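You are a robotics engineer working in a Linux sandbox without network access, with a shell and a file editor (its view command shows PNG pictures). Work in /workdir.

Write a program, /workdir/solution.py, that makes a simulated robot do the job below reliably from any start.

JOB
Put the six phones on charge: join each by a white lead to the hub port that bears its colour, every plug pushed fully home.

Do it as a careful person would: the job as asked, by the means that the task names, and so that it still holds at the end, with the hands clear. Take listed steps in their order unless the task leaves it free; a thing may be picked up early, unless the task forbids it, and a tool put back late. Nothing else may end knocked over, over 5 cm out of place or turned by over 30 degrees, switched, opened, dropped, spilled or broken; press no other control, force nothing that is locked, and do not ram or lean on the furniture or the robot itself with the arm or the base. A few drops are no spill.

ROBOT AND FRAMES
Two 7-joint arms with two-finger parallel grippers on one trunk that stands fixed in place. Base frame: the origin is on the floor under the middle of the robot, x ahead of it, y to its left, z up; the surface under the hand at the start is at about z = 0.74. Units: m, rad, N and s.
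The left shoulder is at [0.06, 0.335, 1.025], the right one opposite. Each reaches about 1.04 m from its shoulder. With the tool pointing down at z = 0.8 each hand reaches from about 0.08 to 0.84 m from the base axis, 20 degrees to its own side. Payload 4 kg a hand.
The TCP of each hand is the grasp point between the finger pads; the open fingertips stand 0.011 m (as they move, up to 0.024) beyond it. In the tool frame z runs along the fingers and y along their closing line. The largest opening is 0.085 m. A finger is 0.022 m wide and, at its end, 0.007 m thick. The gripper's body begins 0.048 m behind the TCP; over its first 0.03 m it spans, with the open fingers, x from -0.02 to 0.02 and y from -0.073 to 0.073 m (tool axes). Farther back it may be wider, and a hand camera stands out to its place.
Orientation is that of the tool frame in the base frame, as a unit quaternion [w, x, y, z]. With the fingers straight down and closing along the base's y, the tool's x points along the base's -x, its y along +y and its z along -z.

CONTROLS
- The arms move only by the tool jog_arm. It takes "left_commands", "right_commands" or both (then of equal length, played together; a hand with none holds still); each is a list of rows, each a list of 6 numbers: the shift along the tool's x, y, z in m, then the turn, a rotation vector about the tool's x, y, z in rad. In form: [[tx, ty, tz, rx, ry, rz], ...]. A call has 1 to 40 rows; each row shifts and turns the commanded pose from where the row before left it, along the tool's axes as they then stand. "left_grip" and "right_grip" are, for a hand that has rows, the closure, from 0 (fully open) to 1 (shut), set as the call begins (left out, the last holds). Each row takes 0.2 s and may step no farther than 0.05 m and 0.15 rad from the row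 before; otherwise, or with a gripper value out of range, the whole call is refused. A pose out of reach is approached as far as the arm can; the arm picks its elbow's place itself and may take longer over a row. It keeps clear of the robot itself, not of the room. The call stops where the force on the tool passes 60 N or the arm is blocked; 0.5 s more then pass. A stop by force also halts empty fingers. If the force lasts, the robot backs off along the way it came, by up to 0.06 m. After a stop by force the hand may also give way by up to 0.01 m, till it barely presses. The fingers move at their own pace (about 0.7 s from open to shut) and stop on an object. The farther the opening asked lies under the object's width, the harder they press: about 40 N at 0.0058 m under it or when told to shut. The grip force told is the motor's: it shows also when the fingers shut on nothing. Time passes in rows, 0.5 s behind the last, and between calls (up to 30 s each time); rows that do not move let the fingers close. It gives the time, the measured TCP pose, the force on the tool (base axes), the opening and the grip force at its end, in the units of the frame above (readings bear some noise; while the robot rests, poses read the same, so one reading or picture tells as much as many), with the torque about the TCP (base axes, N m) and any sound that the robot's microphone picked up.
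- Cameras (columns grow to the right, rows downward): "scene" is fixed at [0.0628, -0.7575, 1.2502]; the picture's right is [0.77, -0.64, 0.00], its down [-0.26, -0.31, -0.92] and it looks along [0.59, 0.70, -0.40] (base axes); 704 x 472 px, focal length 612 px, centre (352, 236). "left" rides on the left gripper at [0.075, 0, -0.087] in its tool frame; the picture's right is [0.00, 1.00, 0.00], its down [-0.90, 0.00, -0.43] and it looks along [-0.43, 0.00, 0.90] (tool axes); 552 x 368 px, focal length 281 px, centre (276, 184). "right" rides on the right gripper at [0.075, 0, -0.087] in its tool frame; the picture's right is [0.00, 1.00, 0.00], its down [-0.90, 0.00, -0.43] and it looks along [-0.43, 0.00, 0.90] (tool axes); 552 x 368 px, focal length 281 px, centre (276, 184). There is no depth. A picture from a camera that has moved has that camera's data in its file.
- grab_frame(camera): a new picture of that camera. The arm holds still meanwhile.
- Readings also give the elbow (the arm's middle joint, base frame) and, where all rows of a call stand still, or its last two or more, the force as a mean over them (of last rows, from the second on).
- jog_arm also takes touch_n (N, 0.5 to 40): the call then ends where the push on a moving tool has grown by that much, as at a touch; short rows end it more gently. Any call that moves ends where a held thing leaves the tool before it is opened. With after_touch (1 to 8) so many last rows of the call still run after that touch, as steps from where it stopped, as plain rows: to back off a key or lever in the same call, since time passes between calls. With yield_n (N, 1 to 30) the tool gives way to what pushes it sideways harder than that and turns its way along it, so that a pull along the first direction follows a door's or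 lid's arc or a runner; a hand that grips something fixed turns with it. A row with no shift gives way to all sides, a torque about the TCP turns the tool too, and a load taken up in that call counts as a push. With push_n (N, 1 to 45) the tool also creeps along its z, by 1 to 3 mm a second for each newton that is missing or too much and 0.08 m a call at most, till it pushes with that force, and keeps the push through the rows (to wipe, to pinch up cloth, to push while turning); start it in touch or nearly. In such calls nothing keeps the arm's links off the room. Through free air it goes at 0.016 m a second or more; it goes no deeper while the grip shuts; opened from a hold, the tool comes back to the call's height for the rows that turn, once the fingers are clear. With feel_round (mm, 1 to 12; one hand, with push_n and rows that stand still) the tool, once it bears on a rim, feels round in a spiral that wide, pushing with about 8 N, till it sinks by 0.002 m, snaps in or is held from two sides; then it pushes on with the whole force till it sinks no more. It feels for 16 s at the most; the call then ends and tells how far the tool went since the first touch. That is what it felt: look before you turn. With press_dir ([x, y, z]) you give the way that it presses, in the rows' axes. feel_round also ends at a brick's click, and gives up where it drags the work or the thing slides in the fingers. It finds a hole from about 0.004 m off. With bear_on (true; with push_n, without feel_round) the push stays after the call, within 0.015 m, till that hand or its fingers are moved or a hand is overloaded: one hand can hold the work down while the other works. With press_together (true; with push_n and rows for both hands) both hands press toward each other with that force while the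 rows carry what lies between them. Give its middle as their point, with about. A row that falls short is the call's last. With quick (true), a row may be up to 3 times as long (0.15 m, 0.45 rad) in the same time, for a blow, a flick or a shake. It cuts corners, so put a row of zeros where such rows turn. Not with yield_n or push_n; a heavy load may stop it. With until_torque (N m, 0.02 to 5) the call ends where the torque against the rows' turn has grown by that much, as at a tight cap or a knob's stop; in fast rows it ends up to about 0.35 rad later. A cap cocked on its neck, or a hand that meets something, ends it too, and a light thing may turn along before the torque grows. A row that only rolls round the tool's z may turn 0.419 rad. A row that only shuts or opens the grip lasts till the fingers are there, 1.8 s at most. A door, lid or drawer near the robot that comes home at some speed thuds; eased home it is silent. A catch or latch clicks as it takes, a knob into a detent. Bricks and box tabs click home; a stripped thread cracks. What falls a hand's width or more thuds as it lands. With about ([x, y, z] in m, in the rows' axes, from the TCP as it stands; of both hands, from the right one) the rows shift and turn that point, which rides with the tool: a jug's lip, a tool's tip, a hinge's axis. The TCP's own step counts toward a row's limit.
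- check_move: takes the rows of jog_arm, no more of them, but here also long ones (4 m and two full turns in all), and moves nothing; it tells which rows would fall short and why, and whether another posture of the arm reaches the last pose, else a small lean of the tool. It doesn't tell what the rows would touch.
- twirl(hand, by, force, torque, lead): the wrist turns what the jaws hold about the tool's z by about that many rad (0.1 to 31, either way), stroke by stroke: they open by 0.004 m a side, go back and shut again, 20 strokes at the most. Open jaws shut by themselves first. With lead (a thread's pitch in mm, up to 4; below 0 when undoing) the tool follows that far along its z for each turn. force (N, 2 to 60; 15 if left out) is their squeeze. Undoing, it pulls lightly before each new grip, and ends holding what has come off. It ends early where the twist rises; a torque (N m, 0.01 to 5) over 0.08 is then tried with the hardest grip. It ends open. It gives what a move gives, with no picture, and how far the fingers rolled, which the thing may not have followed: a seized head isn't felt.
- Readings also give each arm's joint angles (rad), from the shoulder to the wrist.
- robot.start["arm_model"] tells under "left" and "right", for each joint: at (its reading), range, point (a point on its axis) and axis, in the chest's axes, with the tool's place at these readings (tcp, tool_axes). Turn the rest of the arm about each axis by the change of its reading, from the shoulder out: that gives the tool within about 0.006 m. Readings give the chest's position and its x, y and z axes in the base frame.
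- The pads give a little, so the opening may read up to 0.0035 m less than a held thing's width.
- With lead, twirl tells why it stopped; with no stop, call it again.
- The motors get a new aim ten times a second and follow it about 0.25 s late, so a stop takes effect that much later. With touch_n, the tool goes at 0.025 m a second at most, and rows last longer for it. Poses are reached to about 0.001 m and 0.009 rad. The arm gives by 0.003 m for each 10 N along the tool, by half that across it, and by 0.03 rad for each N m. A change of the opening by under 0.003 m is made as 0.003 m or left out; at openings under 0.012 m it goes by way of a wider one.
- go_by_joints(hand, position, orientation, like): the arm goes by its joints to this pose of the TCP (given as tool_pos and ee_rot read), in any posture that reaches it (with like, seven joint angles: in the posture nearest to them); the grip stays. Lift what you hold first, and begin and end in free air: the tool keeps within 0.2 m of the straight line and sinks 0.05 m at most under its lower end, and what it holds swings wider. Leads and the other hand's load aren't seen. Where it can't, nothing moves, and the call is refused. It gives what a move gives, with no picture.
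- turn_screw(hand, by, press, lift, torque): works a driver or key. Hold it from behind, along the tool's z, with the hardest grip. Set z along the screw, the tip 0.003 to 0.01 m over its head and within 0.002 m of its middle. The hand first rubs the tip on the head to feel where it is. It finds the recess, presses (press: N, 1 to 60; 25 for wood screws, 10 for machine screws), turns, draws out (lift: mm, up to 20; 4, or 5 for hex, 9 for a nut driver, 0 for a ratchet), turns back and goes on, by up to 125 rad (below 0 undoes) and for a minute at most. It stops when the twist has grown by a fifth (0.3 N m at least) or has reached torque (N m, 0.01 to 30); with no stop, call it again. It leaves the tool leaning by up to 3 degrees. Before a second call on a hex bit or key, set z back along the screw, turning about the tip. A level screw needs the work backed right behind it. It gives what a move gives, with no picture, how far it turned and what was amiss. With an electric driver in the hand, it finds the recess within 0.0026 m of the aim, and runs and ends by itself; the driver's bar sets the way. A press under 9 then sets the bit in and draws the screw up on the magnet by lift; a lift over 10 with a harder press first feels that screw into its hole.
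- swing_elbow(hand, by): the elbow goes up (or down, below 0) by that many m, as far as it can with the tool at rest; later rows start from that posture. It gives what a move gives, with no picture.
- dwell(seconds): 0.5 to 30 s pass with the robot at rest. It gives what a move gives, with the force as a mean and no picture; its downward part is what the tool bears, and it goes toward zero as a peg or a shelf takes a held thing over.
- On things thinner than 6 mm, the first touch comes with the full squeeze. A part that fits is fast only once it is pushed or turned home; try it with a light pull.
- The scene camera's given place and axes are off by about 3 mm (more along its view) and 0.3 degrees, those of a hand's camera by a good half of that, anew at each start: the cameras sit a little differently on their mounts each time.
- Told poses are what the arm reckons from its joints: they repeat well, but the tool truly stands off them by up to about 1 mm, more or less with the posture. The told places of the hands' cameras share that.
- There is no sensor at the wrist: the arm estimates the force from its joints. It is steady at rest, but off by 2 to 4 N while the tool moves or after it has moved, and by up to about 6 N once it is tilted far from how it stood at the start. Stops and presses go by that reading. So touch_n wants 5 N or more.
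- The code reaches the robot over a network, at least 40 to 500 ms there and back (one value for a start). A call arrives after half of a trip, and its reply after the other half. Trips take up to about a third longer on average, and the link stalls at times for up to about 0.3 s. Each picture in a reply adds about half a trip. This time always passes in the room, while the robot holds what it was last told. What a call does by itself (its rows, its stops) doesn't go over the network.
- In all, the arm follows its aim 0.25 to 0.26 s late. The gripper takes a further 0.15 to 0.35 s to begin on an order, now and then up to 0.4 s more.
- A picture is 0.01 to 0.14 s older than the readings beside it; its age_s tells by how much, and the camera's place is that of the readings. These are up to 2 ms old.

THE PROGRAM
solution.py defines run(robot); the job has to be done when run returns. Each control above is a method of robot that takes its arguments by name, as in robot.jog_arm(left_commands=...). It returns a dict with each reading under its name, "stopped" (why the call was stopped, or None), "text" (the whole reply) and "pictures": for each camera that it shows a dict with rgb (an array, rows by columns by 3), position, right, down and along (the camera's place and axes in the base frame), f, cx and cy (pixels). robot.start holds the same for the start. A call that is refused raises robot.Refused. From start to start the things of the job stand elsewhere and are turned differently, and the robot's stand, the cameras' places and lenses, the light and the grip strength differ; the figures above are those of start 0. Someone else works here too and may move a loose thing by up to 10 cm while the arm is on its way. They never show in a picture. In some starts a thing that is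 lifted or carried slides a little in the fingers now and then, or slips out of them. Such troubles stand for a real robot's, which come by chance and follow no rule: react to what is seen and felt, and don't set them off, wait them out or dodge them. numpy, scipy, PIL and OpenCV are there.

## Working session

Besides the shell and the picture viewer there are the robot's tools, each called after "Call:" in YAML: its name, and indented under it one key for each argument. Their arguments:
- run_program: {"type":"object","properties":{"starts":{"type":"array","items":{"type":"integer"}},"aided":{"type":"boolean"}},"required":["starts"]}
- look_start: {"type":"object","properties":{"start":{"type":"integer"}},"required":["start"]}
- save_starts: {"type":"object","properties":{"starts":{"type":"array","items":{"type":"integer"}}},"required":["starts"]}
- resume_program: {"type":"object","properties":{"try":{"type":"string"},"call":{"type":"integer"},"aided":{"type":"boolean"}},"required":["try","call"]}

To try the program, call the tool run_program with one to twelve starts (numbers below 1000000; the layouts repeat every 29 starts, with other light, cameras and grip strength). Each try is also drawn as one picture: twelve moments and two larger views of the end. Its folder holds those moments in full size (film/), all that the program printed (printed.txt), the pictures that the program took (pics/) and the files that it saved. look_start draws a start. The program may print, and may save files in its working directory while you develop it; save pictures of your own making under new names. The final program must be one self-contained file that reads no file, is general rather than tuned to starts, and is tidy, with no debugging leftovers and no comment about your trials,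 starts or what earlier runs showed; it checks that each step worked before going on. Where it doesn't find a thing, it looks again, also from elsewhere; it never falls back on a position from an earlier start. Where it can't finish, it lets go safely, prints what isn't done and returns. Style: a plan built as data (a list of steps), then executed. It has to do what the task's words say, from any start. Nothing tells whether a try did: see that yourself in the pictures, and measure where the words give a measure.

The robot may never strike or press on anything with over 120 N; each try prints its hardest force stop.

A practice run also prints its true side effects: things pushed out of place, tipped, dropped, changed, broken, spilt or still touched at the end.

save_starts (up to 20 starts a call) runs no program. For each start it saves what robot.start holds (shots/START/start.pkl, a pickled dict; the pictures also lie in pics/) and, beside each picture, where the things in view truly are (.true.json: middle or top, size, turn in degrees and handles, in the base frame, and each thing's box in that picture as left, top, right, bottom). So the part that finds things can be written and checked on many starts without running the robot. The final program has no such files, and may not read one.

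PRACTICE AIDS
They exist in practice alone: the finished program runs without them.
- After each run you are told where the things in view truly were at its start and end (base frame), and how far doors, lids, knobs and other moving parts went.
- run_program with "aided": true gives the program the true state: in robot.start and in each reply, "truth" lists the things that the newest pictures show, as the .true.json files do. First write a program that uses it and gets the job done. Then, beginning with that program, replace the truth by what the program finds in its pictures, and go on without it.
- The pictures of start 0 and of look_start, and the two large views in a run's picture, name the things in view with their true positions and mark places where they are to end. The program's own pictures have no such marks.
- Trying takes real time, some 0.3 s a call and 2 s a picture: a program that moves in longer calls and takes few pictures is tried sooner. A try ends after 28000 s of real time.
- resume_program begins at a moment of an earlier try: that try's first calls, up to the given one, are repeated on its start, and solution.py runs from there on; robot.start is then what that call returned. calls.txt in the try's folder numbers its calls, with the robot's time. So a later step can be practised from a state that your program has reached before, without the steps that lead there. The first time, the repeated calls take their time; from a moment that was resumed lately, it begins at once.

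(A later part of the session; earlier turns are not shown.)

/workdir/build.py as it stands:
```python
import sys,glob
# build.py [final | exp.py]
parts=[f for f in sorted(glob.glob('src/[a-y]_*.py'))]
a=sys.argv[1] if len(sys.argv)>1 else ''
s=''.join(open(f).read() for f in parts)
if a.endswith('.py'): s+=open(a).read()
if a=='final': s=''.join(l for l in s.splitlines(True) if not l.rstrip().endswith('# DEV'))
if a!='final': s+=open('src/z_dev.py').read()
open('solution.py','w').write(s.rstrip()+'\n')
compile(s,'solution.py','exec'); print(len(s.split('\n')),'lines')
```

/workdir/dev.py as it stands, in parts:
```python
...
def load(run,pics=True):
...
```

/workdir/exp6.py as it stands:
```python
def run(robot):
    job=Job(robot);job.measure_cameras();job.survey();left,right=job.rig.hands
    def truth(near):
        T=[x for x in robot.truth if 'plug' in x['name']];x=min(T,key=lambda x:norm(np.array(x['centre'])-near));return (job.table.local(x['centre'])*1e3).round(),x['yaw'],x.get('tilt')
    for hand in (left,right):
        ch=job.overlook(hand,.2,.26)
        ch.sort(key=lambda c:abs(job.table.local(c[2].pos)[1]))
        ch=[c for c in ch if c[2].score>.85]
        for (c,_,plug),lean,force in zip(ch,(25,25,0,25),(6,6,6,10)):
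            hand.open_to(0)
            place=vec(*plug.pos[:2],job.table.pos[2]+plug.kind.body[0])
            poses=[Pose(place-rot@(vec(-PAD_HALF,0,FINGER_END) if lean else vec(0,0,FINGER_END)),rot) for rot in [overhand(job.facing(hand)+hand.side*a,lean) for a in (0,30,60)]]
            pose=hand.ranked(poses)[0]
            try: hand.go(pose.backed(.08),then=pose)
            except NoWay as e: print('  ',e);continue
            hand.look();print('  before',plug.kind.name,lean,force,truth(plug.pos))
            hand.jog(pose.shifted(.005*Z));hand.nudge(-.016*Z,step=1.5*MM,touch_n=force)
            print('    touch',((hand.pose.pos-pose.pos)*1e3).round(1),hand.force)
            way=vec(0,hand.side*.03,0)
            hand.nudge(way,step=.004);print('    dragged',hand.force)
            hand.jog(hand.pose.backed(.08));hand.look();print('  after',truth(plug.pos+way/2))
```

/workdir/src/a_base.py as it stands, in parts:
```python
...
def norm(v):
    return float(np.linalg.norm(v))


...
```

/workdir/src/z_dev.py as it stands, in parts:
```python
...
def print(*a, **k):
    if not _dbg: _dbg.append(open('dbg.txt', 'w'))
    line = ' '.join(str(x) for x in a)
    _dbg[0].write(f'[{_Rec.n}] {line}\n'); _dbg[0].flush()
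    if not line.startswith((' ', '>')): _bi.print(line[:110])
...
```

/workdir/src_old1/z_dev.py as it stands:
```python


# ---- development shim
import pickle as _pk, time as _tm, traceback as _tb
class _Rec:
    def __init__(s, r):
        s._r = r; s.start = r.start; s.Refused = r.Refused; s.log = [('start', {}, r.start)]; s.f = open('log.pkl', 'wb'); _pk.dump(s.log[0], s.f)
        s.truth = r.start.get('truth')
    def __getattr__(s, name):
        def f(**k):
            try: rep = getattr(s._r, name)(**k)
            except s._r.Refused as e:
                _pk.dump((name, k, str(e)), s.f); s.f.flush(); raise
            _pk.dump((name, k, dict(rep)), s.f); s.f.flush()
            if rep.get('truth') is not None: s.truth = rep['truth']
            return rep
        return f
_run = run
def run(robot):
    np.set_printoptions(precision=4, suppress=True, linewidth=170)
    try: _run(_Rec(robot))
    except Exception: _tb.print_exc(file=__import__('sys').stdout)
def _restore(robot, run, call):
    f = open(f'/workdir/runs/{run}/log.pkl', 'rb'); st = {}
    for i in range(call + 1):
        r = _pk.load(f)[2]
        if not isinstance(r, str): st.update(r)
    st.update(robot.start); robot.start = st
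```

```bash
cd /workdir && export OMP_NUM_THREADS=1 OPENBLAS_NUM_THREADS=1 && sed -i 's/hand.nudge(-.016\*Z,step=1.5\*MM,touch_n=force)/hand.nudge(-.016*Z,step=1.5*MM,touch_n=6);hand.nudge(-force*MM*Z)/; s/(6,6,6,10)/(2,3,2,4)/; s/hand.side\*.03,0/hand.side*.025,0/' exp6.py && python3 build.py exp6.py
```

```text
1783 lines
```

Call:
run_program:
  starts: [16]
  aided: true

```text
start 16: the program ran to its end; ended at 149 s after 89 calls; force stops 0; side effects: none; picture: runs/025_start16/film.png
truly, at the start (base frame, m): white charging lead middle [0.486, 0.182, 0.743]; large lead plug middle [0.607, 0.225, 0.744], turned -80.0 degrees; small lead plug middle [0.613, 0.185, 0.743], turned -82.0 degrees; white charging lead middle [0.287, 0.253, 0.742]; large lead plug middle [0.415, 0.259, 0.744], turned -97.0 degrees; small lead plug middle [0.41, 0.217, 0.743], turned -97.0 degrees; white charging lead middle [0.425, 0.144, 0.743]; large lead plug middle [0.55, 0.143, 0.745], turned -101.0 degrees; small lead plug middle [0.549, 0.111, 0.743], turned -96.0 degrees; white charging lead middle [0.461, -0.355, 0.742]; large lead plug middle [0.563, -0.277, 0.744], turned -62.0 degrees; small lead plug middle [0.582, -0.314, 0.743], turned -62.0 degrees; white charging lead middle [0.316, -0.32, 0.743]; large lead plug middle [0.445, -0.313, 0.744], turned -97.0 degrees; small lead plug middle [0.438, -0.358, 0.744], turned -96.0 degrees; white charging lead middle [0.384, -0.454, 0.742]
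truly, at the end (base frame, m): white charging lead middle [0.486, 0.188, 0.743]; large lead plug middle [0.606, 0.23, 0.744], turned -78.0 degrees; small lead plug middle [0.613, 0.204, 0.743], turned -77.0 degrees; white charging lead middle [0.287, 0.258, 0.742]; large lead plug middle [0.415, 0.259, 0.744], turned -97.0 degrees; small lead plug middle [0.41, 0.239, 0.743], turned -93.0 degrees; white charging lead middle [0.424, 0.152, 0.743]; large lead plug middle [0.552, 0.165, 0.745], turned -93.0 degrees; small lead plug middle [0.55, 0.132, 0.743], turned -93.0 degrees; white charging lead middle [0.457, -0.366, 0.742]; large lead plug middle [0.565, -0.297, 0.744], turned -66.0 degrees; small lead plug middle [0.582, -0.336, 0.743], turned -63.0 degrees; white charging lead middle [0.319, -0.331, 0.743]; large lead plug middle [0.446, -0.332, 0.744], turned -99.0 degrees; small lead plug middle [0.438, -0.382, 0.744], turned -98.0 degrees; white charging lead middle [0.384, -0.454, 0.742]
```

```bash
cd /workdir && grep -v "plugs\|touch" runs/025_start16/dbg.txt | cut -c1-100 | paste - - - | sed 's/array//g; s/  */ /g'
```

```text
[16] before small 25 2 (([177., 162., 3.]), -96.0, 90)	[20] dragged [ 0.9 -4. 4.1]	[22] after (([178., 183., 3.]), -93.0, 90)
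[25] before large 25 3 (([179., 198., 5.]), -98.0, 88)	[29] dragged [-0.2 -5.3 6.2]	[31] after (([179., 215., 5.]), -89.0, 88)
[34] before small 0 2 (([241., 236., 3.]), -82.0, 90)	[38] dragged [-0.6 -4.9 2.6]	[40] after (([241., 255., 3.]), -77.0, 90)
[43] before small 25 4 (([ 38., 268., 3.]), -97.0, 90)	[47] dragged [-0.2 -6.6 10.3]	[49] after (([ 38., 290., 3.]), -93.0, 90)
[56] before large 25 2 (([ 191., -226., 4.]), -62.0, 90)	[60] dragged [-0.1 4.9 4.5]	[62] after (([ 194., -246., 4.]), -67.0, 90)
[65] before small 25 3 (([ 211., -263., 3.]), -62.0, 90)	[69] dragged [-1.7 5.4 7.1]	[71] after (([ 211., -285., 3.]), -63.0, 90)
[74] before large 0 2 (([ 74., -262., 4.]), -97.0, 90)	[78] dragged [-0.2 6.2 4. ]	[80] after (([ 75., -281., 4.]), -98.0, 90)
[83] before small 25 4 (([ 67., -308., 4.]), -94.0, 87)	[87] dragged [-0.7 6.7 10.2]	[89] after (([ 67., -331., 4.]), -98.0, 87)
```

```bash
cd /workdir
grep -v "push \|REFUSED" runs/021_start3/dbg.txt | awk -F'[][]' '$2>690 && $2<775' | cut -c1-150; for s in 2 4 5 6 7 8 9 10 11; do grep -H "^.[0-9]*. [a-z]\|straighten\|unseen\|STUCK" runs/021_start$s/dbg.txt | grep -v "refused\|fingers could" | cut -c10-150; done
```

```text
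[692]    pinch right small 0 0.2
[695] > take its other plug 1646.7
[709]    unseen 0.57 (array([ -2., -16.,  -1.]), -153.0, 17)
[709] take its other plug: the hanging plug was not seen
[709] > take its other plug 1687.6
[719]    hang left [  2. -19.   1.] ypr [ 29. -18.  -5.]
[719]     far 0.82 err [ 0.9 -0.   1.4] yaw 2 tilt 18/17
[719] take its other plug: no safe way to [ 0.298 -0.101  0.852]
[719] > take its other plug 1725.3
[729]    hang left [  2. -18.   1.] ypr [ 27. -17.  -6.]
[729]     far 0.78 err [ 1.  -1.   0.1] yaw 0 tilt 18/17
[729] take its other plug: no safe way to [ 0.299 -0.061  0.852]
[729] > take its other plug 1753.3
[739]    hang left [  1. -16.   1.] ypr [ 27. -17.  -6.]
[739]     far 0.8 err [ 0.4 -0.3  1.4] yaw 0 tilt 18/17
[746]     near 0.78 err [ 0.4 -0.7  1.7] yaw 0 tilt 18/17
[748]     near 0.74 err [-2.4  4.8  1.7] yaw 0 tilt 18/17
[751]     held 0.43 err [-2.8  4.4  2.2] yaw 0 tilt 18/17 moved [-0.7 -0.3 -0.3] grip [-0.5  0.3 -3.4] lean 35
[751] > hold both plugs tip first 1805.9
[752] hold both plugs tip first: the hands are in each other's way
[752] > hold both plugs tip first 1817.0
[752] hold both plugs tip first: the hands are in each other's way
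[752] > hold both plugs tip first 1817.0
[765]    hang right [ 3. -2. 12.] ypr [49.  2.  1.]
[765]     far 0.8 err [-0.3  0.9  0. ] yaw -2 tilt 2/2
[765]    presenting anew 49 [ 0.003 -0.002  0.012]
[772]    hang right [1. 1. 0.] ypr [12.  1.  1.]
[772]     far 0.9 err [ 0.  -0.2 -0.2] yaw -1 tilt 2/2
[774]     near 0.88 err [ 0.2 -0.9 -0. ] yaw -1 tilt 1/2
start5/dbg.txt:[68]    unseen 0.35 (array([-0.,  6.,  0.]), -152.0, 5)
start5/dbg.txt:[68] hold both plugs tip first: the hanging plug was not seen
start5/dbg.txt:[227] plug into the red phone: the right arm was held up: stopped (right hand): the force on the tool passed its limit at 81 N
start6/dbg.txt:[727] pick a lead up: the plug is not where it was
start6/dbg.txt:[854] pick a lead up: the plug is not where it was
start7/dbg.txt:[553]    unseen 0.46 None
start7/dbg.txt:[553] take its other plug: the hanging plug was not seen
start7/dbg.txt:[757] plug into the blue phone: the top beside the socket was not felt
start9/dbg.txt:[68]    unseen 0.57 (array([13.,  0.,  8.]), 164.0, 2)
start9/dbg.txt:[68] hold both plugs tip first: the hanging plug was not seen
```

```bash
cd /workdir && export OMP_NUM_THREADS=1 OPENBLAS_NUM_THREADS=1 && cat > t38.py <<'E'
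from dev import *
import re
for run in sorted(glob.glob('runs/021_start*')):
    L=load(run,False);T0=[x for x in L[0][2]['truth'] if 'plug' in x['name']];known=[np.array(x['centre']) for x in T0];o=[];st=dict(L[0][2]);first=None
    for i,(n,k,r) in enumerate(L):
        if isinstance(r,str): continue
        st.update(r)
        if first is None and min(st['left_width'],st['right_width'])<.02: first=i
        for x in (r.get('truth') or []):
            c=np.array(x['centre'])
            if 'plug' in x['name'] and c[2]<.75 and min(norm(c-q) for q in known)>.015:
                known.append(c);o.append(f"[{i}]{x['name'][0]}{c[:2].round(2)}")
    print(run[-7:],first,*o[:7])
    txt=open(run+'/dbg.txt').read()
    h=np.array([[float(v) for v in m.split()] for m in re.findall(r'hole \[(.*?)\]',txt)]);print('    hole max',np.abs(h).max(0),'none',txt.count('hole None'),'pop',txt.count('pop'),'second yaw',[int(float(m)) for m in re.findall(r'> hold both.*\n(?:.*REFUSED.*\n)*.*ypr \[\s*(-?\d+)',txt)])
E
python3 t38.py
```

```text
_start0 22 [5]l[ 0.7  -0.37] [5]s[ 0.71 -0.41]Traceback (most recent call last):
  File "/workdir/t38.py", line 15, in <module>
    h=np.array([[float(v) for v in m.split()] for m in re.findall(r'hole \[(.*?)\]',txt)]);print('    hole max',np.abs(h).max(0),'none',txt.count('hole None'),'pop',txt.count('pop'),'second yaw',[int(float(m)) for m in re.findall(r'> hold both.*\n(?:.*REFUSED.*\n)*.*ypr \[\s*(-?\d+)',txt)])
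                                                                                                                ~~~~~~~~~~~~~^^^
    return umr_maximum(a, axis, None, out, keepdims, initial, where)
ValueError: zero-size array to reduction operation maximum which has no identity
```

```bash
cd /workdir && wc -l src/* && cat src/a_base.py src/b_arm.py
```

```text
  106 src/a_base.py
  237 src/b_arm.py
  147 src/c_view.py
  140 src/d_site.py
  293 src/e_plugs.py
  205 src/f_hand.py
  499 src/g_job.py
   59 src/h_plan.py
   75 src/z_dev.py
 1761 total
"""Join six phones to the hub ports of their colours with six white leads.

For each phone a lead is lifted off the table by one plug, so that the other plug hangs straight
down. The second hand takes that plug, the first hand lets go and takes its own plug again as it
hangs. Both plugs then point down in the same known grip, and are pushed home one after the other.
"""
import functools
import heapq
import itertools
from dataclasses import dataclass

import cv2
import numpy as np
from scipy.optimize import least_squares, linear_sum_assignment
from scipy.spatial.transform import Rotation

MM = 0.001
X, Y, Z = np.eye(3)


class Setback(Exception):
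    """A step did not work out."""


class NoWay(Setback):
    """The arm has no safe way to a pose."""


class Slipped(Setback):
    """A plug has left the fingers."""


# ---------------------------------------------------------------- geometry

def vec(*values):
    return np.array(values, float)


def unit(v):
    return v / np.linalg.norm(v, axis=-1, keepdims=True)


def norm(v):
    return float(np.linalg.norm(v))


def turn(axis, degrees):
    return Rotation.from_rotvec(axis * np.radians(degrees)).as_matrix()


def wrap(angle, period=360.0):
    return (angle + period / 2) % period - period / 2


def bearing(v):
    return float(np.degrees(np.arctan2(v[1], v[0])))


def along(heading):
    return turn(Z, heading) @ X


def underhand(heading, lean):
    """Tool axes with the fingers leaning from straight down toward a heading, camera beneath."""
    return turn(Z, heading) @ turn(Y, -lean) @ np.diag([-1.0, 1.0, -1.0])


def overhand(heading, lean):
    """The same with the camera on top."""
    return underhand(heading, lean) @ turn(Z, 180)


@dataclass
class Pose:
    pos: np.ndarray
    rot: np.ndarray

    def point(self, local):
        return self.pos + np.asarray(local) @ self.rot.T

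    def local(self, point):
        return (np.asarray(point) - self.pos) @ self.rot

    def __mul__(self, inner):
        return Pose(self.point(inner.pos), self.rot @ inner.rot)

    def inverse(self):
        return Pose(-self.pos @ self.rot, self.rot.T)

    def shifted(self, shift):
        return Pose(self.pos + shift, self.rot)

    def backed(self, distance):
        return self.shifted(-distance * self.rot[:, 2])

    def turned(self, rot, about):
        return Pose(about + rot @ (self.pos - about), rot @ self.rot)

    def turn_to(self, other):
        return Rotation.from_matrix(self.rot.T @ other.rot).as_rotvec()

    def toward(self, other, share):
        part = Rotation.from_rotvec(share * self.turn_to(other)).as_matrix()
        return Pose(self.pos + share * (other.pos - self.pos), self.rot @ part)


# ---------------------------------------------------------------- arms

WRIST = 0.3095          # from the middle of the wrist to the TCP
FULL_OPENING = 0.085
CAMERA = vec(0.075, 0, -0.087)
FINGER_END = 0.024      # how far the nearly shut fingers stand beyond the TCP
PAD_HALF = 0.011


def zyz_angles(rot):
    """Both sets of z-y-z angles of a stack of rotations."""
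    a = np.arctan2(rot[:, 1, 2], rot[:, 0, 2])
    b = np.arccos(np.clip(rot[:, 2, 2], -1, 1))
    c = np.arctan2(rot[:, 2, 1], -rot[:, 2, 0])
    return np.stack([a, b, c], 1), np.stack([a + np.pi, -b, c + np.pi], 1)


class Arm:
    """Kinematics and rough shape of one arm; all methods work on stacks of postures."""

    SWIVELS = np.radians(np.arange(-72, 73, 12))
    # Balls that cover the wrist and the gripper: x, y, z in the tool frame, and radius.
    HAND = np.array([
        [0, 0, -0.265, 0.046], [0, 0, -0.215, 0.046], [0, 0, -0.17, 0.046], [0, 0, -0.125, 0.042],
        [0.055, 0.025, -0.165, 0.025], [0.055, -0.025, -0.165, 0.025], [0.08, 0, -0.1, 0.022],
        [-0.048, 0, -0.11, 0.02], [0, 0.025, -0.085, 0.036], [0, -0.025, -0.085, 0.036],
        [0, 0.046, -0.052, 0.021], [0, -0.046, -0.052, 0.021]])

    def __init__(self, model, chest):
        self.low, self.high = np.array(model["range"]).T
        self.points = np.array(model["point"]) + chest
        self.axes = unit(np.array(model["axis"]))
        self.tcp = np.array(model["tcp"]) + chest
        self.tool = Rotation.from_matrix(np.array(model["tool_axes"]).T).as_matrix()
        upright = self.chain(-np.array([model["at"]]))
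        self.tcp, self.tool, self.points, self.axes = (part[0] for part in upright)
        self.shoulder = self.points[1]
        self.upper = self.points[3, 2] - self.points[1, 2]
        self.fore = self.points[5, 2] - self.points[3, 2]

    def chain(self, q):
        """TCP, tool axes, joint points and joint axes."""
        rot, shift = np.tile(np.eye(3), (len(q), 1, 1)), np.zeros((len(q), 3))
        points, axes = [], []
        for point, axis, angle in zip(self.points, self.axes, q.T):
            points.append(rot @ point + shift)
            axes.append(rot @ axis)
            k = np.cross(np.eye(3), axis)
            angle = angle[:, None, None]
            rot = rot @ (np.eye(3) + np.sin(angle) * k + (1 - np.cos(angle)) * (k @ k))
            shift = points[-1] - rot @ point
        return rot @ self.tcp + shift, rot @ self.tool, np.stack(points, 1), np.stack(axes, 1)

    def _miss(self, q, pose):
        tcp, tool, points, axes = self.chain(q)
        twist = Rotation.from_matrix(pose.rot @ tool.transpose(0, 2, 1)).as_rotvec()
        jacobian = np.concatenate([np.cross(axes, tcp[:, None] - points), 0.3 * axes], 2)
        return np.hstack([pose.pos - tcp, 0.3 * twist]), jacobian.transpose(0, 2, 1)

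    def postures(self, pose):
        """Postures that reach a pose, and how awkward each one is."""
        reach = pose.backed(WRIST).pos - self.shoulder
        span, out = norm(reach), unit(reach)
        if not 0.24 < span < self.upper + self.fore - 0.004:
            return np.zeros((0, 7)), np.zeros(0)
        mid = (self.upper ** 2 - self.fore ** 2 + span ** 2) / (2 * span)
        up = unit(Z - out * out[2])
        circle = np.outer(np.cos(self.SWIVELS), up) + np.outer(np.sin(self.SWIVELS), np.cross(up, out))
        elbow = mid * out + np.sqrt(self.upper ** 2 - mid ** 2) * circle
        upper, fore = unit(elbow), unit(reach - elbow)
        hinge = unit(np.cross(upper, fore))
        at_shoulder = np.stack([np.cross(hinge, upper), hinge, upper], 2)
        at_elbow = np.stack([np.cross(hinge, fore), hinge, fore], 2)
        at_wrist = at_elbow.transpose(0, 2, 1) @ pose.rot @ self.tool.T
        bend = np.arccos((upper * fore).sum(1))[:, None]
        q = np.vstack([np.hstack([a, bend, b])
                       for a in zyz_angles(at_shoulder) for b in zyz_angles(at_wrist)])
        q = wrap(q * np.sign(self.axes.sum(1)), 2 * np.pi)
        for _ in range(5):
            miss, jac = self._miss(q, pose)
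            pull = np.linalg.solve(jac @ jac.transpose(0, 2, 1) + 1e-4 * np.eye(6), miss[..., None])
            q = q + np.clip((jac.transpose(0, 2, 1) @ pull)[..., 0], -0.2, 0.2)
        miss, jac = self._miss(q, pose)
        room = np.minimum(q - self.low, self.high - q)
        agility = np.linalg.svd(jac, compute_uv=False)[:, -1]
        cost = (12 * (np.maximum(0, 0.45 - room) ** 2).sum(1) + 1.2 * np.tile(self.SWIVELS, 4) ** 2
                + 20 * np.maximum(0, 0.08 - agility) + 0.05 * (q[:, [2, 4]] ** 2).sum(1) + 0.3 * (q[:, 5] < 0))
        good = (np.linalg.norm(miss, axis=1) < 0.5 * MM) & (room.min(1) > 0.04)
        return q[good], cost[good]

    def balls(self, q, opening):
        """Middles and radii of balls that cover the arm."""
        tcp, tool, points, _ = self.chain(q)
        side = opening / 2
        end = FINGER_END - 0.013 * (opening / FULL_OPENING) ** 3
        fingers = [[x, sign * (side + out), end + z, radius] for sign in (1, -1) for x, out, z, radius in (
            (0, 0.014, -0.048, 0.016), (0, 0.007, -0.025, 0.012),
            (0.006, 0.003, -0.005, 0.005), (-0.006, 0.003, -0.005, 0.005))]
        hand = np.vstack([self.HAND, fingers])
        links = [points[:, a] + share * (points[:, b] - points[:, a])
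                 for a, b in ((1, 3), (3, 5)) for share in (0.25, 0.5, 0.75, 1)]
        middles = np.concatenate([np.stack(links, 1), tcp[:, None] + hand[:, :3] @ tool.transpose(0, 2, 1)], 1)
        return middles, np.concatenate([np.full(len(links), 0.052), hand[:, 3]])


@dataclass
class Block:
    """A box to keep clear of: its corners in a frame, and the gap wanted."""
    frame: Pose
    low: tuple
    high: tuple
    gap: float

    def distance(self, points):
        local = self.frame.local(points)
        outside = np.maximum(self.low - local, local - self.high)
        return np.linalg.norm(np.maximum(outside, 0), axis=-1) + np.minimum(outside.max(-1), 0)


BASE = Pose(np.zeros(3), np.eye(3))
TRUNK = Block(BASE, (-0.09, -0.04, 0), (-0.02, 0.04, 1.8), 0.04)
ARM_GAP = 0.03


class Planner:
    """Finds chains of postures between which an arm can go by its joints without touching anything."""

    # Ways that are tried: the number of legs, how far the hand rises midway, and how far the fingers are raised.
    BENDS = ((1, 0, 0), (2, 0, 0), (3, 0, 0), (2, 0.08, 0), (3, 0, 25), (4, 0, 45), (4, 0.06, 0), (6, 0, 0),
             (6, 0, 25), (6, 0, 50), (6, -0.08, 30), (4, 0.16, 0))

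    def __init__(self, arm, opening, blocks, other_balls, sway):
        self.arm, self.opening, self.blocks, self.other = arm, opening, blocks, other_balls
        self.sway = sway    # by how much more than needed the tool may turn on its way
        self.gaps = np.array([block.gap for block in blocks] + [ARM_GAP, ARM_GAP])

    def clearance(self, q):
        """For each posture: the gap to each block, to the other arm, and from the hand to its own shoulder."""
        middles, radii = self.arm.balls(q, self.opening)
        gaps = [(block.distance(middles) - radii).min(1) for block in self.blocks]
        column = self.arm.shoulder - np.outer([0, 0.08, 0.16, 0.24], Z)
        for first, (others, sizes) in ((0, self.other), (7, (column, np.full(4, 0.055)))):
            apart = np.linalg.norm(middles[:, first:, None] - others, axis=-1)
            gaps.append((apart - radii[first:, None] - sizes).min((1, 2)))
        return np.stack(gaps, 1)

    def postures(self, pose):
        q, cost = self.arm.postures(pose)
        if not len(q):
            return q, cost
        gaps = self.clearance(q)
        cost = cost + 25 * np.maximum(0, self.gaps - gaps).sum(1)
        free = gaps.min(1) > -2 * MM
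        return q[free], cost[free]

    def effort(self, *poses):
        """How awkward it is to reach all these poses; infinite where one is out of reach."""
        return sum(self.postures(pose)[1].min(initial=np.inf) for pose in poses)

    def _passes(self, q0, q1, stray, tether):
        q = np.linspace(q0, q1, int(np.abs(q1 - q0).max() / 0.06) + 3)
        tcp, tool = self.arm.chain(q)[:2]
        line = tcp[-1] - tcp[0]
        share = np.clip((tcp - tcp[0]) @ line / (line @ line + 1e-9), 0, 1)
        if np.linalg.norm(tcp - tcp[0] - np.outer(share, line), axis=1).max() > stray:
            return False
        if tcp[:, 2].min() < min(tcp[0, 2], tcp[-1, 2]) - 0.04:
            return False
        turned = [np.arccos(np.clip(((tool * end).sum((1, 2)) - 1) / 2, -1, 1)) for end in (tool[0], tool[-1])]
        free_to_spin = tether is None and tool[:, 2, 2].max() < -0.8
        if (turned[0] + turned[1] - turned[0][-1]).max() > self.sway and not free_to_spin:
            return False
        if tether is not None:
            stretch = np.linalg.norm(tcp - tether[0], axis=1)
            if stretch.max() > max(tether[1], stretch[0] + 0.01):
                return False
        gaps = self.clearance(q)
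        return bool((gaps >= np.minimum(self.gaps, np.minimum(gaps[0], gaps[-1])) - 4 * MM).all())

    def _through(self, q0, layers, passes):
        """The cheapest chain of postures, one from each layer, whose legs all pass; None if none is found."""
        layers, edges, tested = [(q0[None], 0)] + layers, [], {}
        for (a, _), (b, cost) in zip(layers, layers[1:]):
            change = np.abs(a[:, None] - b)
            edges.append(0.6 * change.max(2) + 0.1 * change.sum(2) + cost * (1 if b is layers[-1][0] else 0.3))
        for _ in range(25 * len(edges)):
            picks, total = cheapest_chain(edges)
            if np.isinf(total):
                break
            for k, edge in enumerate(zip(picks, picks[1:])):
                if (k, edge) not in tested:
                    tested[k, edge] = passes(layers[k][0][edge[0]], layers[k + 1][0][edge[1]])
                if not tested[k, edge]:
                    edges[k][edge] = np.inf
                    break
            else:
                return [q[pick] for (q, _), pick in zip(layers[1:], picks[1:])]
        return None

    def route(self, start, q0, goal, stray, tether, then=None):
        """Poses and postures to go through, the goal last; from there the pose then is to be easy to reach.

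        Stray is how far the hand may leave the straight line; tether is a point and how far it may get from it."""
        if tether is not None and norm(goal.pos - tether[0]) > max(tether[1], norm(start.pos - tether[0])):
            raise NoWay("the lead is too short")
        ends, cost = self.postures(goal)
        later, more = self.arm.postures(then or goal)
        if then and len(later):
            cost = 0.5 * cost + (1.5 * np.abs(ends[:, None] - later).max(2, initial=0) + more).min(1)
        for slack, (legs, rise, lean) in itertools.product((1, 5) if len(ends) else (), self.BENDS):
            poses = []
            for share in np.arange(1, legs) / legs:
                pose, bulge = start.toward(goal, share), np.sin(np.pi * share)
                lifted = turn(unit(np.cross(pose.rot[:, 2], Z) + 1e-9), lean * bulge)
                poses.append(Pose(pose.pos + rise * bulge * Z, lifted @ pose.rot))
            easy = cost < cost.min() + slack
            layers = [self.postures(pose) for pose in poses] + [(ends[easy], cost[easy])]
            if all(len(q) for q, _ in layers):
                chain = self._through(q0, layers, lambda a, b: self._passes(a, b, stray, tether))
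                if chain:
                    return list(zip(poses + [goal], chain))
        raise NoWay(f"no safe way to {np.round(goal.pos, 3)}")


def cheapest_chain(edges):
    """The cheapest way through layers that are joined by these tables of costs."""
    total, parents = np.zeros(1), []
    for table in edges:
        through = total[:, None] + table
        parents.append(through.argmin(0))
        total = through.min(0)
    picks = [int(total.argmin())]
    for parent in reversed(parents):
        picks.append(int(parent[picks[-1]]))
    return picks[::-1], float(total.min())
```

```bash
cd /workdir && cat src/f_hand.py
```

```text
# ---------------------------------------------------------------- hands

LEAD_LENGTH = 0.47
LEAD_SPAN = 0.38        # the farthest that its two plugs are taken apart


class Rig:
    """The robot with its latest readings, its two hands and what they have to keep clear of."""

    def __init__(self, robot):
        self.robot, self.reading = robot, dict(robot.start)
        self.blocks = [TRUNK, Block(BASE, (0.28, -1, 0), (2, 1, TABLE_ABOUT + 0.21), 0.03)]
        self.left, self.right = Hand(self, "left", 1, LARGE), Hand(self, "right", -1, SMALL)
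        self.left.other, self.right.other = self.right, self.left
        self.hands = self.left, self.right
        self.sounds = []

    def call(self, control, **arguments):
        try:
            reply = getattr(self.robot, control)(**arguments)
        except self.robot.Refused as refusal:
            raise NoWay(f"{control} was refused: {refusal}") from None
        self.reading.update(reply)
        if reply.get("heard"):
            self.sounds.append(str(reply["heard"]))
            print('   heard', reply["heard"], control, self.reading['t'])  # DEV
        for hand in self.hands:
            if hand.plug and hand.opening < SMALL.body[1] - 3 * MM:
                hand.plug = None
                raise Slipped(f"the plug slipped out of the {hand.name} hand")
        return reply

    def go_together(self, goals, span=LEAD_SPAN):
        """Take both hands to their goals by turns, never farther apart than the lead between them allows."""
        queue, order = [], itertools.count()

        def offer(places, moves):
            rest = {hand: norm(places[hand][0].pos - goal.pos) + 0.05 * (places[hand][0] is not goal)
                    for hand, goal in goals.items()}
            for hand, goal in goals.items():
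                stops = [places[hand][0].toward(goal, share).shifted(dodge) for share in (0.7, 0.4, 0)
                         for dodge in (0 * Z, 0.08 * Z, 0.08 * hand.side * Y)]
                for stop in [goal] + stops if rest[hand] else []:
                    to_go = norm(stop.pos - goal.pos) + 0.05 * (stop is not goal)
                    if stop is goal or norm(stop.pos - places[hand][0].pos) > 0.03:
                        cost = to_go + rest[hand.other] + 0.06 * len(moves)
                        heapq.heappush(queue, (cost, next(order), places, moves, hand, stop))

        offer({hand: (hand.pose, hand.joints) for hand in self.hands}, [])
        for _ in range(200):
            if not queue:
                break
            _, _, places, moves, hand, stop = heapq.heappop(queue)
            other, other_joints = places[hand.other]
            try:
                legs = hand.planner(other_joints=other_joints).route(*places[hand], stop, 0.06, (other.pos, span))
            except NoWay:
                continue
            places, moves = {**places, hand: legs[-1]}, moves + [(hand, legs)]
            if all(places[hand][0] is goal for hand, goal in goals.items()):
                for hand, legs in moves:
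                    hand.follow(legs)
                return
            offer(places, moves)
        raise NoWay("the hands are in each other's way")

    def wait(self, seconds):
        self.call("dwell", seconds=seconds)


class Hand:
    """One arm with its gripper and its camera. Each hand deals with one kind of plug."""

    def __init__(self, rig, name, side, kind):
        self.rig, self.name, self.side, self.kind = rig, name, side, kind
        self.arm = Arm(rig.reading["arm_model"][name], np.array(rig.reading["chest position"]))
        self.other = None
        self.mount = CAMERA
        self.plug = None    # the pose, in the tool frame, of the plug that it holds

    def _read(self, what):
        return self.rig.reading[f"{self.name}_{what}"]

    @property
    def pose(self):
        w, x, y, z = self._read("ee_rot")
        return Pose(np.array(self._read("tool_pos")), Rotation.from_quat([x, y, z, w]).as_matrix())

    @property
    def joints(self):
        return np.array(self._read("joint angles"))

    @property
    def opening(self):
        return self._read("width")

    @property
    def force(self):
        return np.array(self._read("ft_force"))

    @property
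    def tip(self):
        """Where the tip of the held plug is."""
        return (self.pose * self.plug).point(self.kind.tip[2] * Z)

    def planner(self, alone=False, opening=None, other_joints=None):
        other_joints = self.other.joints if other_joints is None else other_joints
        middles, radii = self.other.arm.balls(other_joints[None], self.other.opening)
        return Planner(self.arm, self.opening if opening is None else opening, self.rig.blocks,
                       (middles[0] + 10 * alone * Z, radii), 1.5 if self.plug else np.inf)

    def go(self, goal, stray=0.15, tether=None, then=None):
        """Go through free air."""
        self.follow(self.planner().route(self.pose, self.joints, goal, stray, tether, then))

    def follow(self, legs):
        for pose, joints in legs:
            self._travel(pose, joints)

    def _travel(self, pose, joints):
        """Go by the joints; in two halves where the robot won't go the whole way at once."""
        x, y, z, w = Rotation.from_matrix(pose.rot).as_quat().tolist()
        try:
            reply = self.rig.call("go_by_joints", hand=self.name, position=pose.pos.tolist(),
                                  orientation=[w, x, y, z], like=joints.tolist())
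        except NoWay:
            if np.abs(joints - self.joints).max() < 0.6:
                raise
            halfway = (joints + self.joints) / 2
            tcp, tool = self.arm.chain(halfway[None])[:2]
            self._travel(Pose(tcp[0], tool[0]), halfway)
            return self._travel(pose, joints)
        if norm(self.pose.pos - pose.pos) > 0.01:
            raise Setback(f"the {self.name} arm was held up: {reply['stopped']}")

    def ranked(self, poses, alone=False):
        """These poses, those that the arm reaches best first; each has to be a little better than those before it."""
        planner = self.planner(alone)
        efforts = [planner.effort(pose) + 0.15 * k for k, pose in enumerate(poses)]
        return [poses[k] for k in np.argsort(efforts, kind="stable")]

    def go_any(self, poses, **options):
        """Go to the best of these poses to which there is a way."""
        for pose in self.ranked(poses):
            try:
                return self.go(pose, **options)
            except NoWay:
                continue
        raise NoWay(f"the {self.name} arm has no safe way to {np.round(poses[0].pos, 3)}")

    def jog(self, goal, step=0.02, **options):
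        """Go a short way in a straight line, by this much in each row."""
        start = self.pose
        shift, twist = goal.pos - start.pos, start.turn_to(goal)
        count = int(np.clip(np.ceil(max(norm(shift) / step, norm(twist) / 0.1)), 1, 40))
        rows = [np.concatenate([shift @ start.toward(goal, k / count).rot, twist]) / count for k in range(count)]
        return self.rig.call("jog_arm", **{f"{self.name}_commands": np.array(rows).tolist()}, **options)

    def nudge(self, shift, step=0.02, **options):
        return self.jog(self.pose.shifted(shift), step, **options)

    def settle(self, goal):
        """Go a short way, and make up for what the arm falls short."""
        for _ in range(5):
            self.jog(goal, step=3 * MM)
            if norm((self.pose.pos - goal.pos)[:2]) < 0.3 * MM:
                break

    def open_to(self, opening):
        closure = float(np.clip(1 - opening / FULL_OPENING, 0, 1))
        return self.nudge(np.zeros(3), **{f"{self.name}_grip": closure})

    def grip(self, plug, kind):
        """Shut the fingers on a plug at this pose, which they draw into their middle; tell whether they hold it."""
        held = self.pose.inverse() * plug
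        middle, way = middle_of(held, kind) * (1, 0, 1), unit(held.rot[:, 2] * (1, 0, 1))
        self.open_to(0)
        if abs(self.opening - kind.body[1]) < 1.5 * MM:
            self.plug = Pose(middle + kind.body[2] / 2 * way, np.column_stack([np.cross(Y, way), Y, way]))
        return self.plug is not None

    def release(self, opening):
        self.plug = None
        self.open_to(opening)

    def _shot(self):
        return self.rig.call("grab_frame", camera=self.name)["pictures"][self.name]

    def look(self):
        return View(self._shot(), self.pose.point(self.mount))

    def look_down(self, eye, lean=20):
        rots = [(back, overhand(-self.side * heading, lean + 140 * back))
                for back in (0, 0.06, 0.12) for heading in (0, 20, -20, 40, -40)]
        self.go_any([Pose(eye - back * X - rot @ self.mount, rot) for back, rot in rots])
        return self.look()

    def measure_mount(self):
        """Tell whether the camera's place could be measured; the fingers have to be fully open."""
        mount = find_mount(self._shot(), self.pose)
        if mount is not None:
            self.mount = mount
        return mount is not None
```

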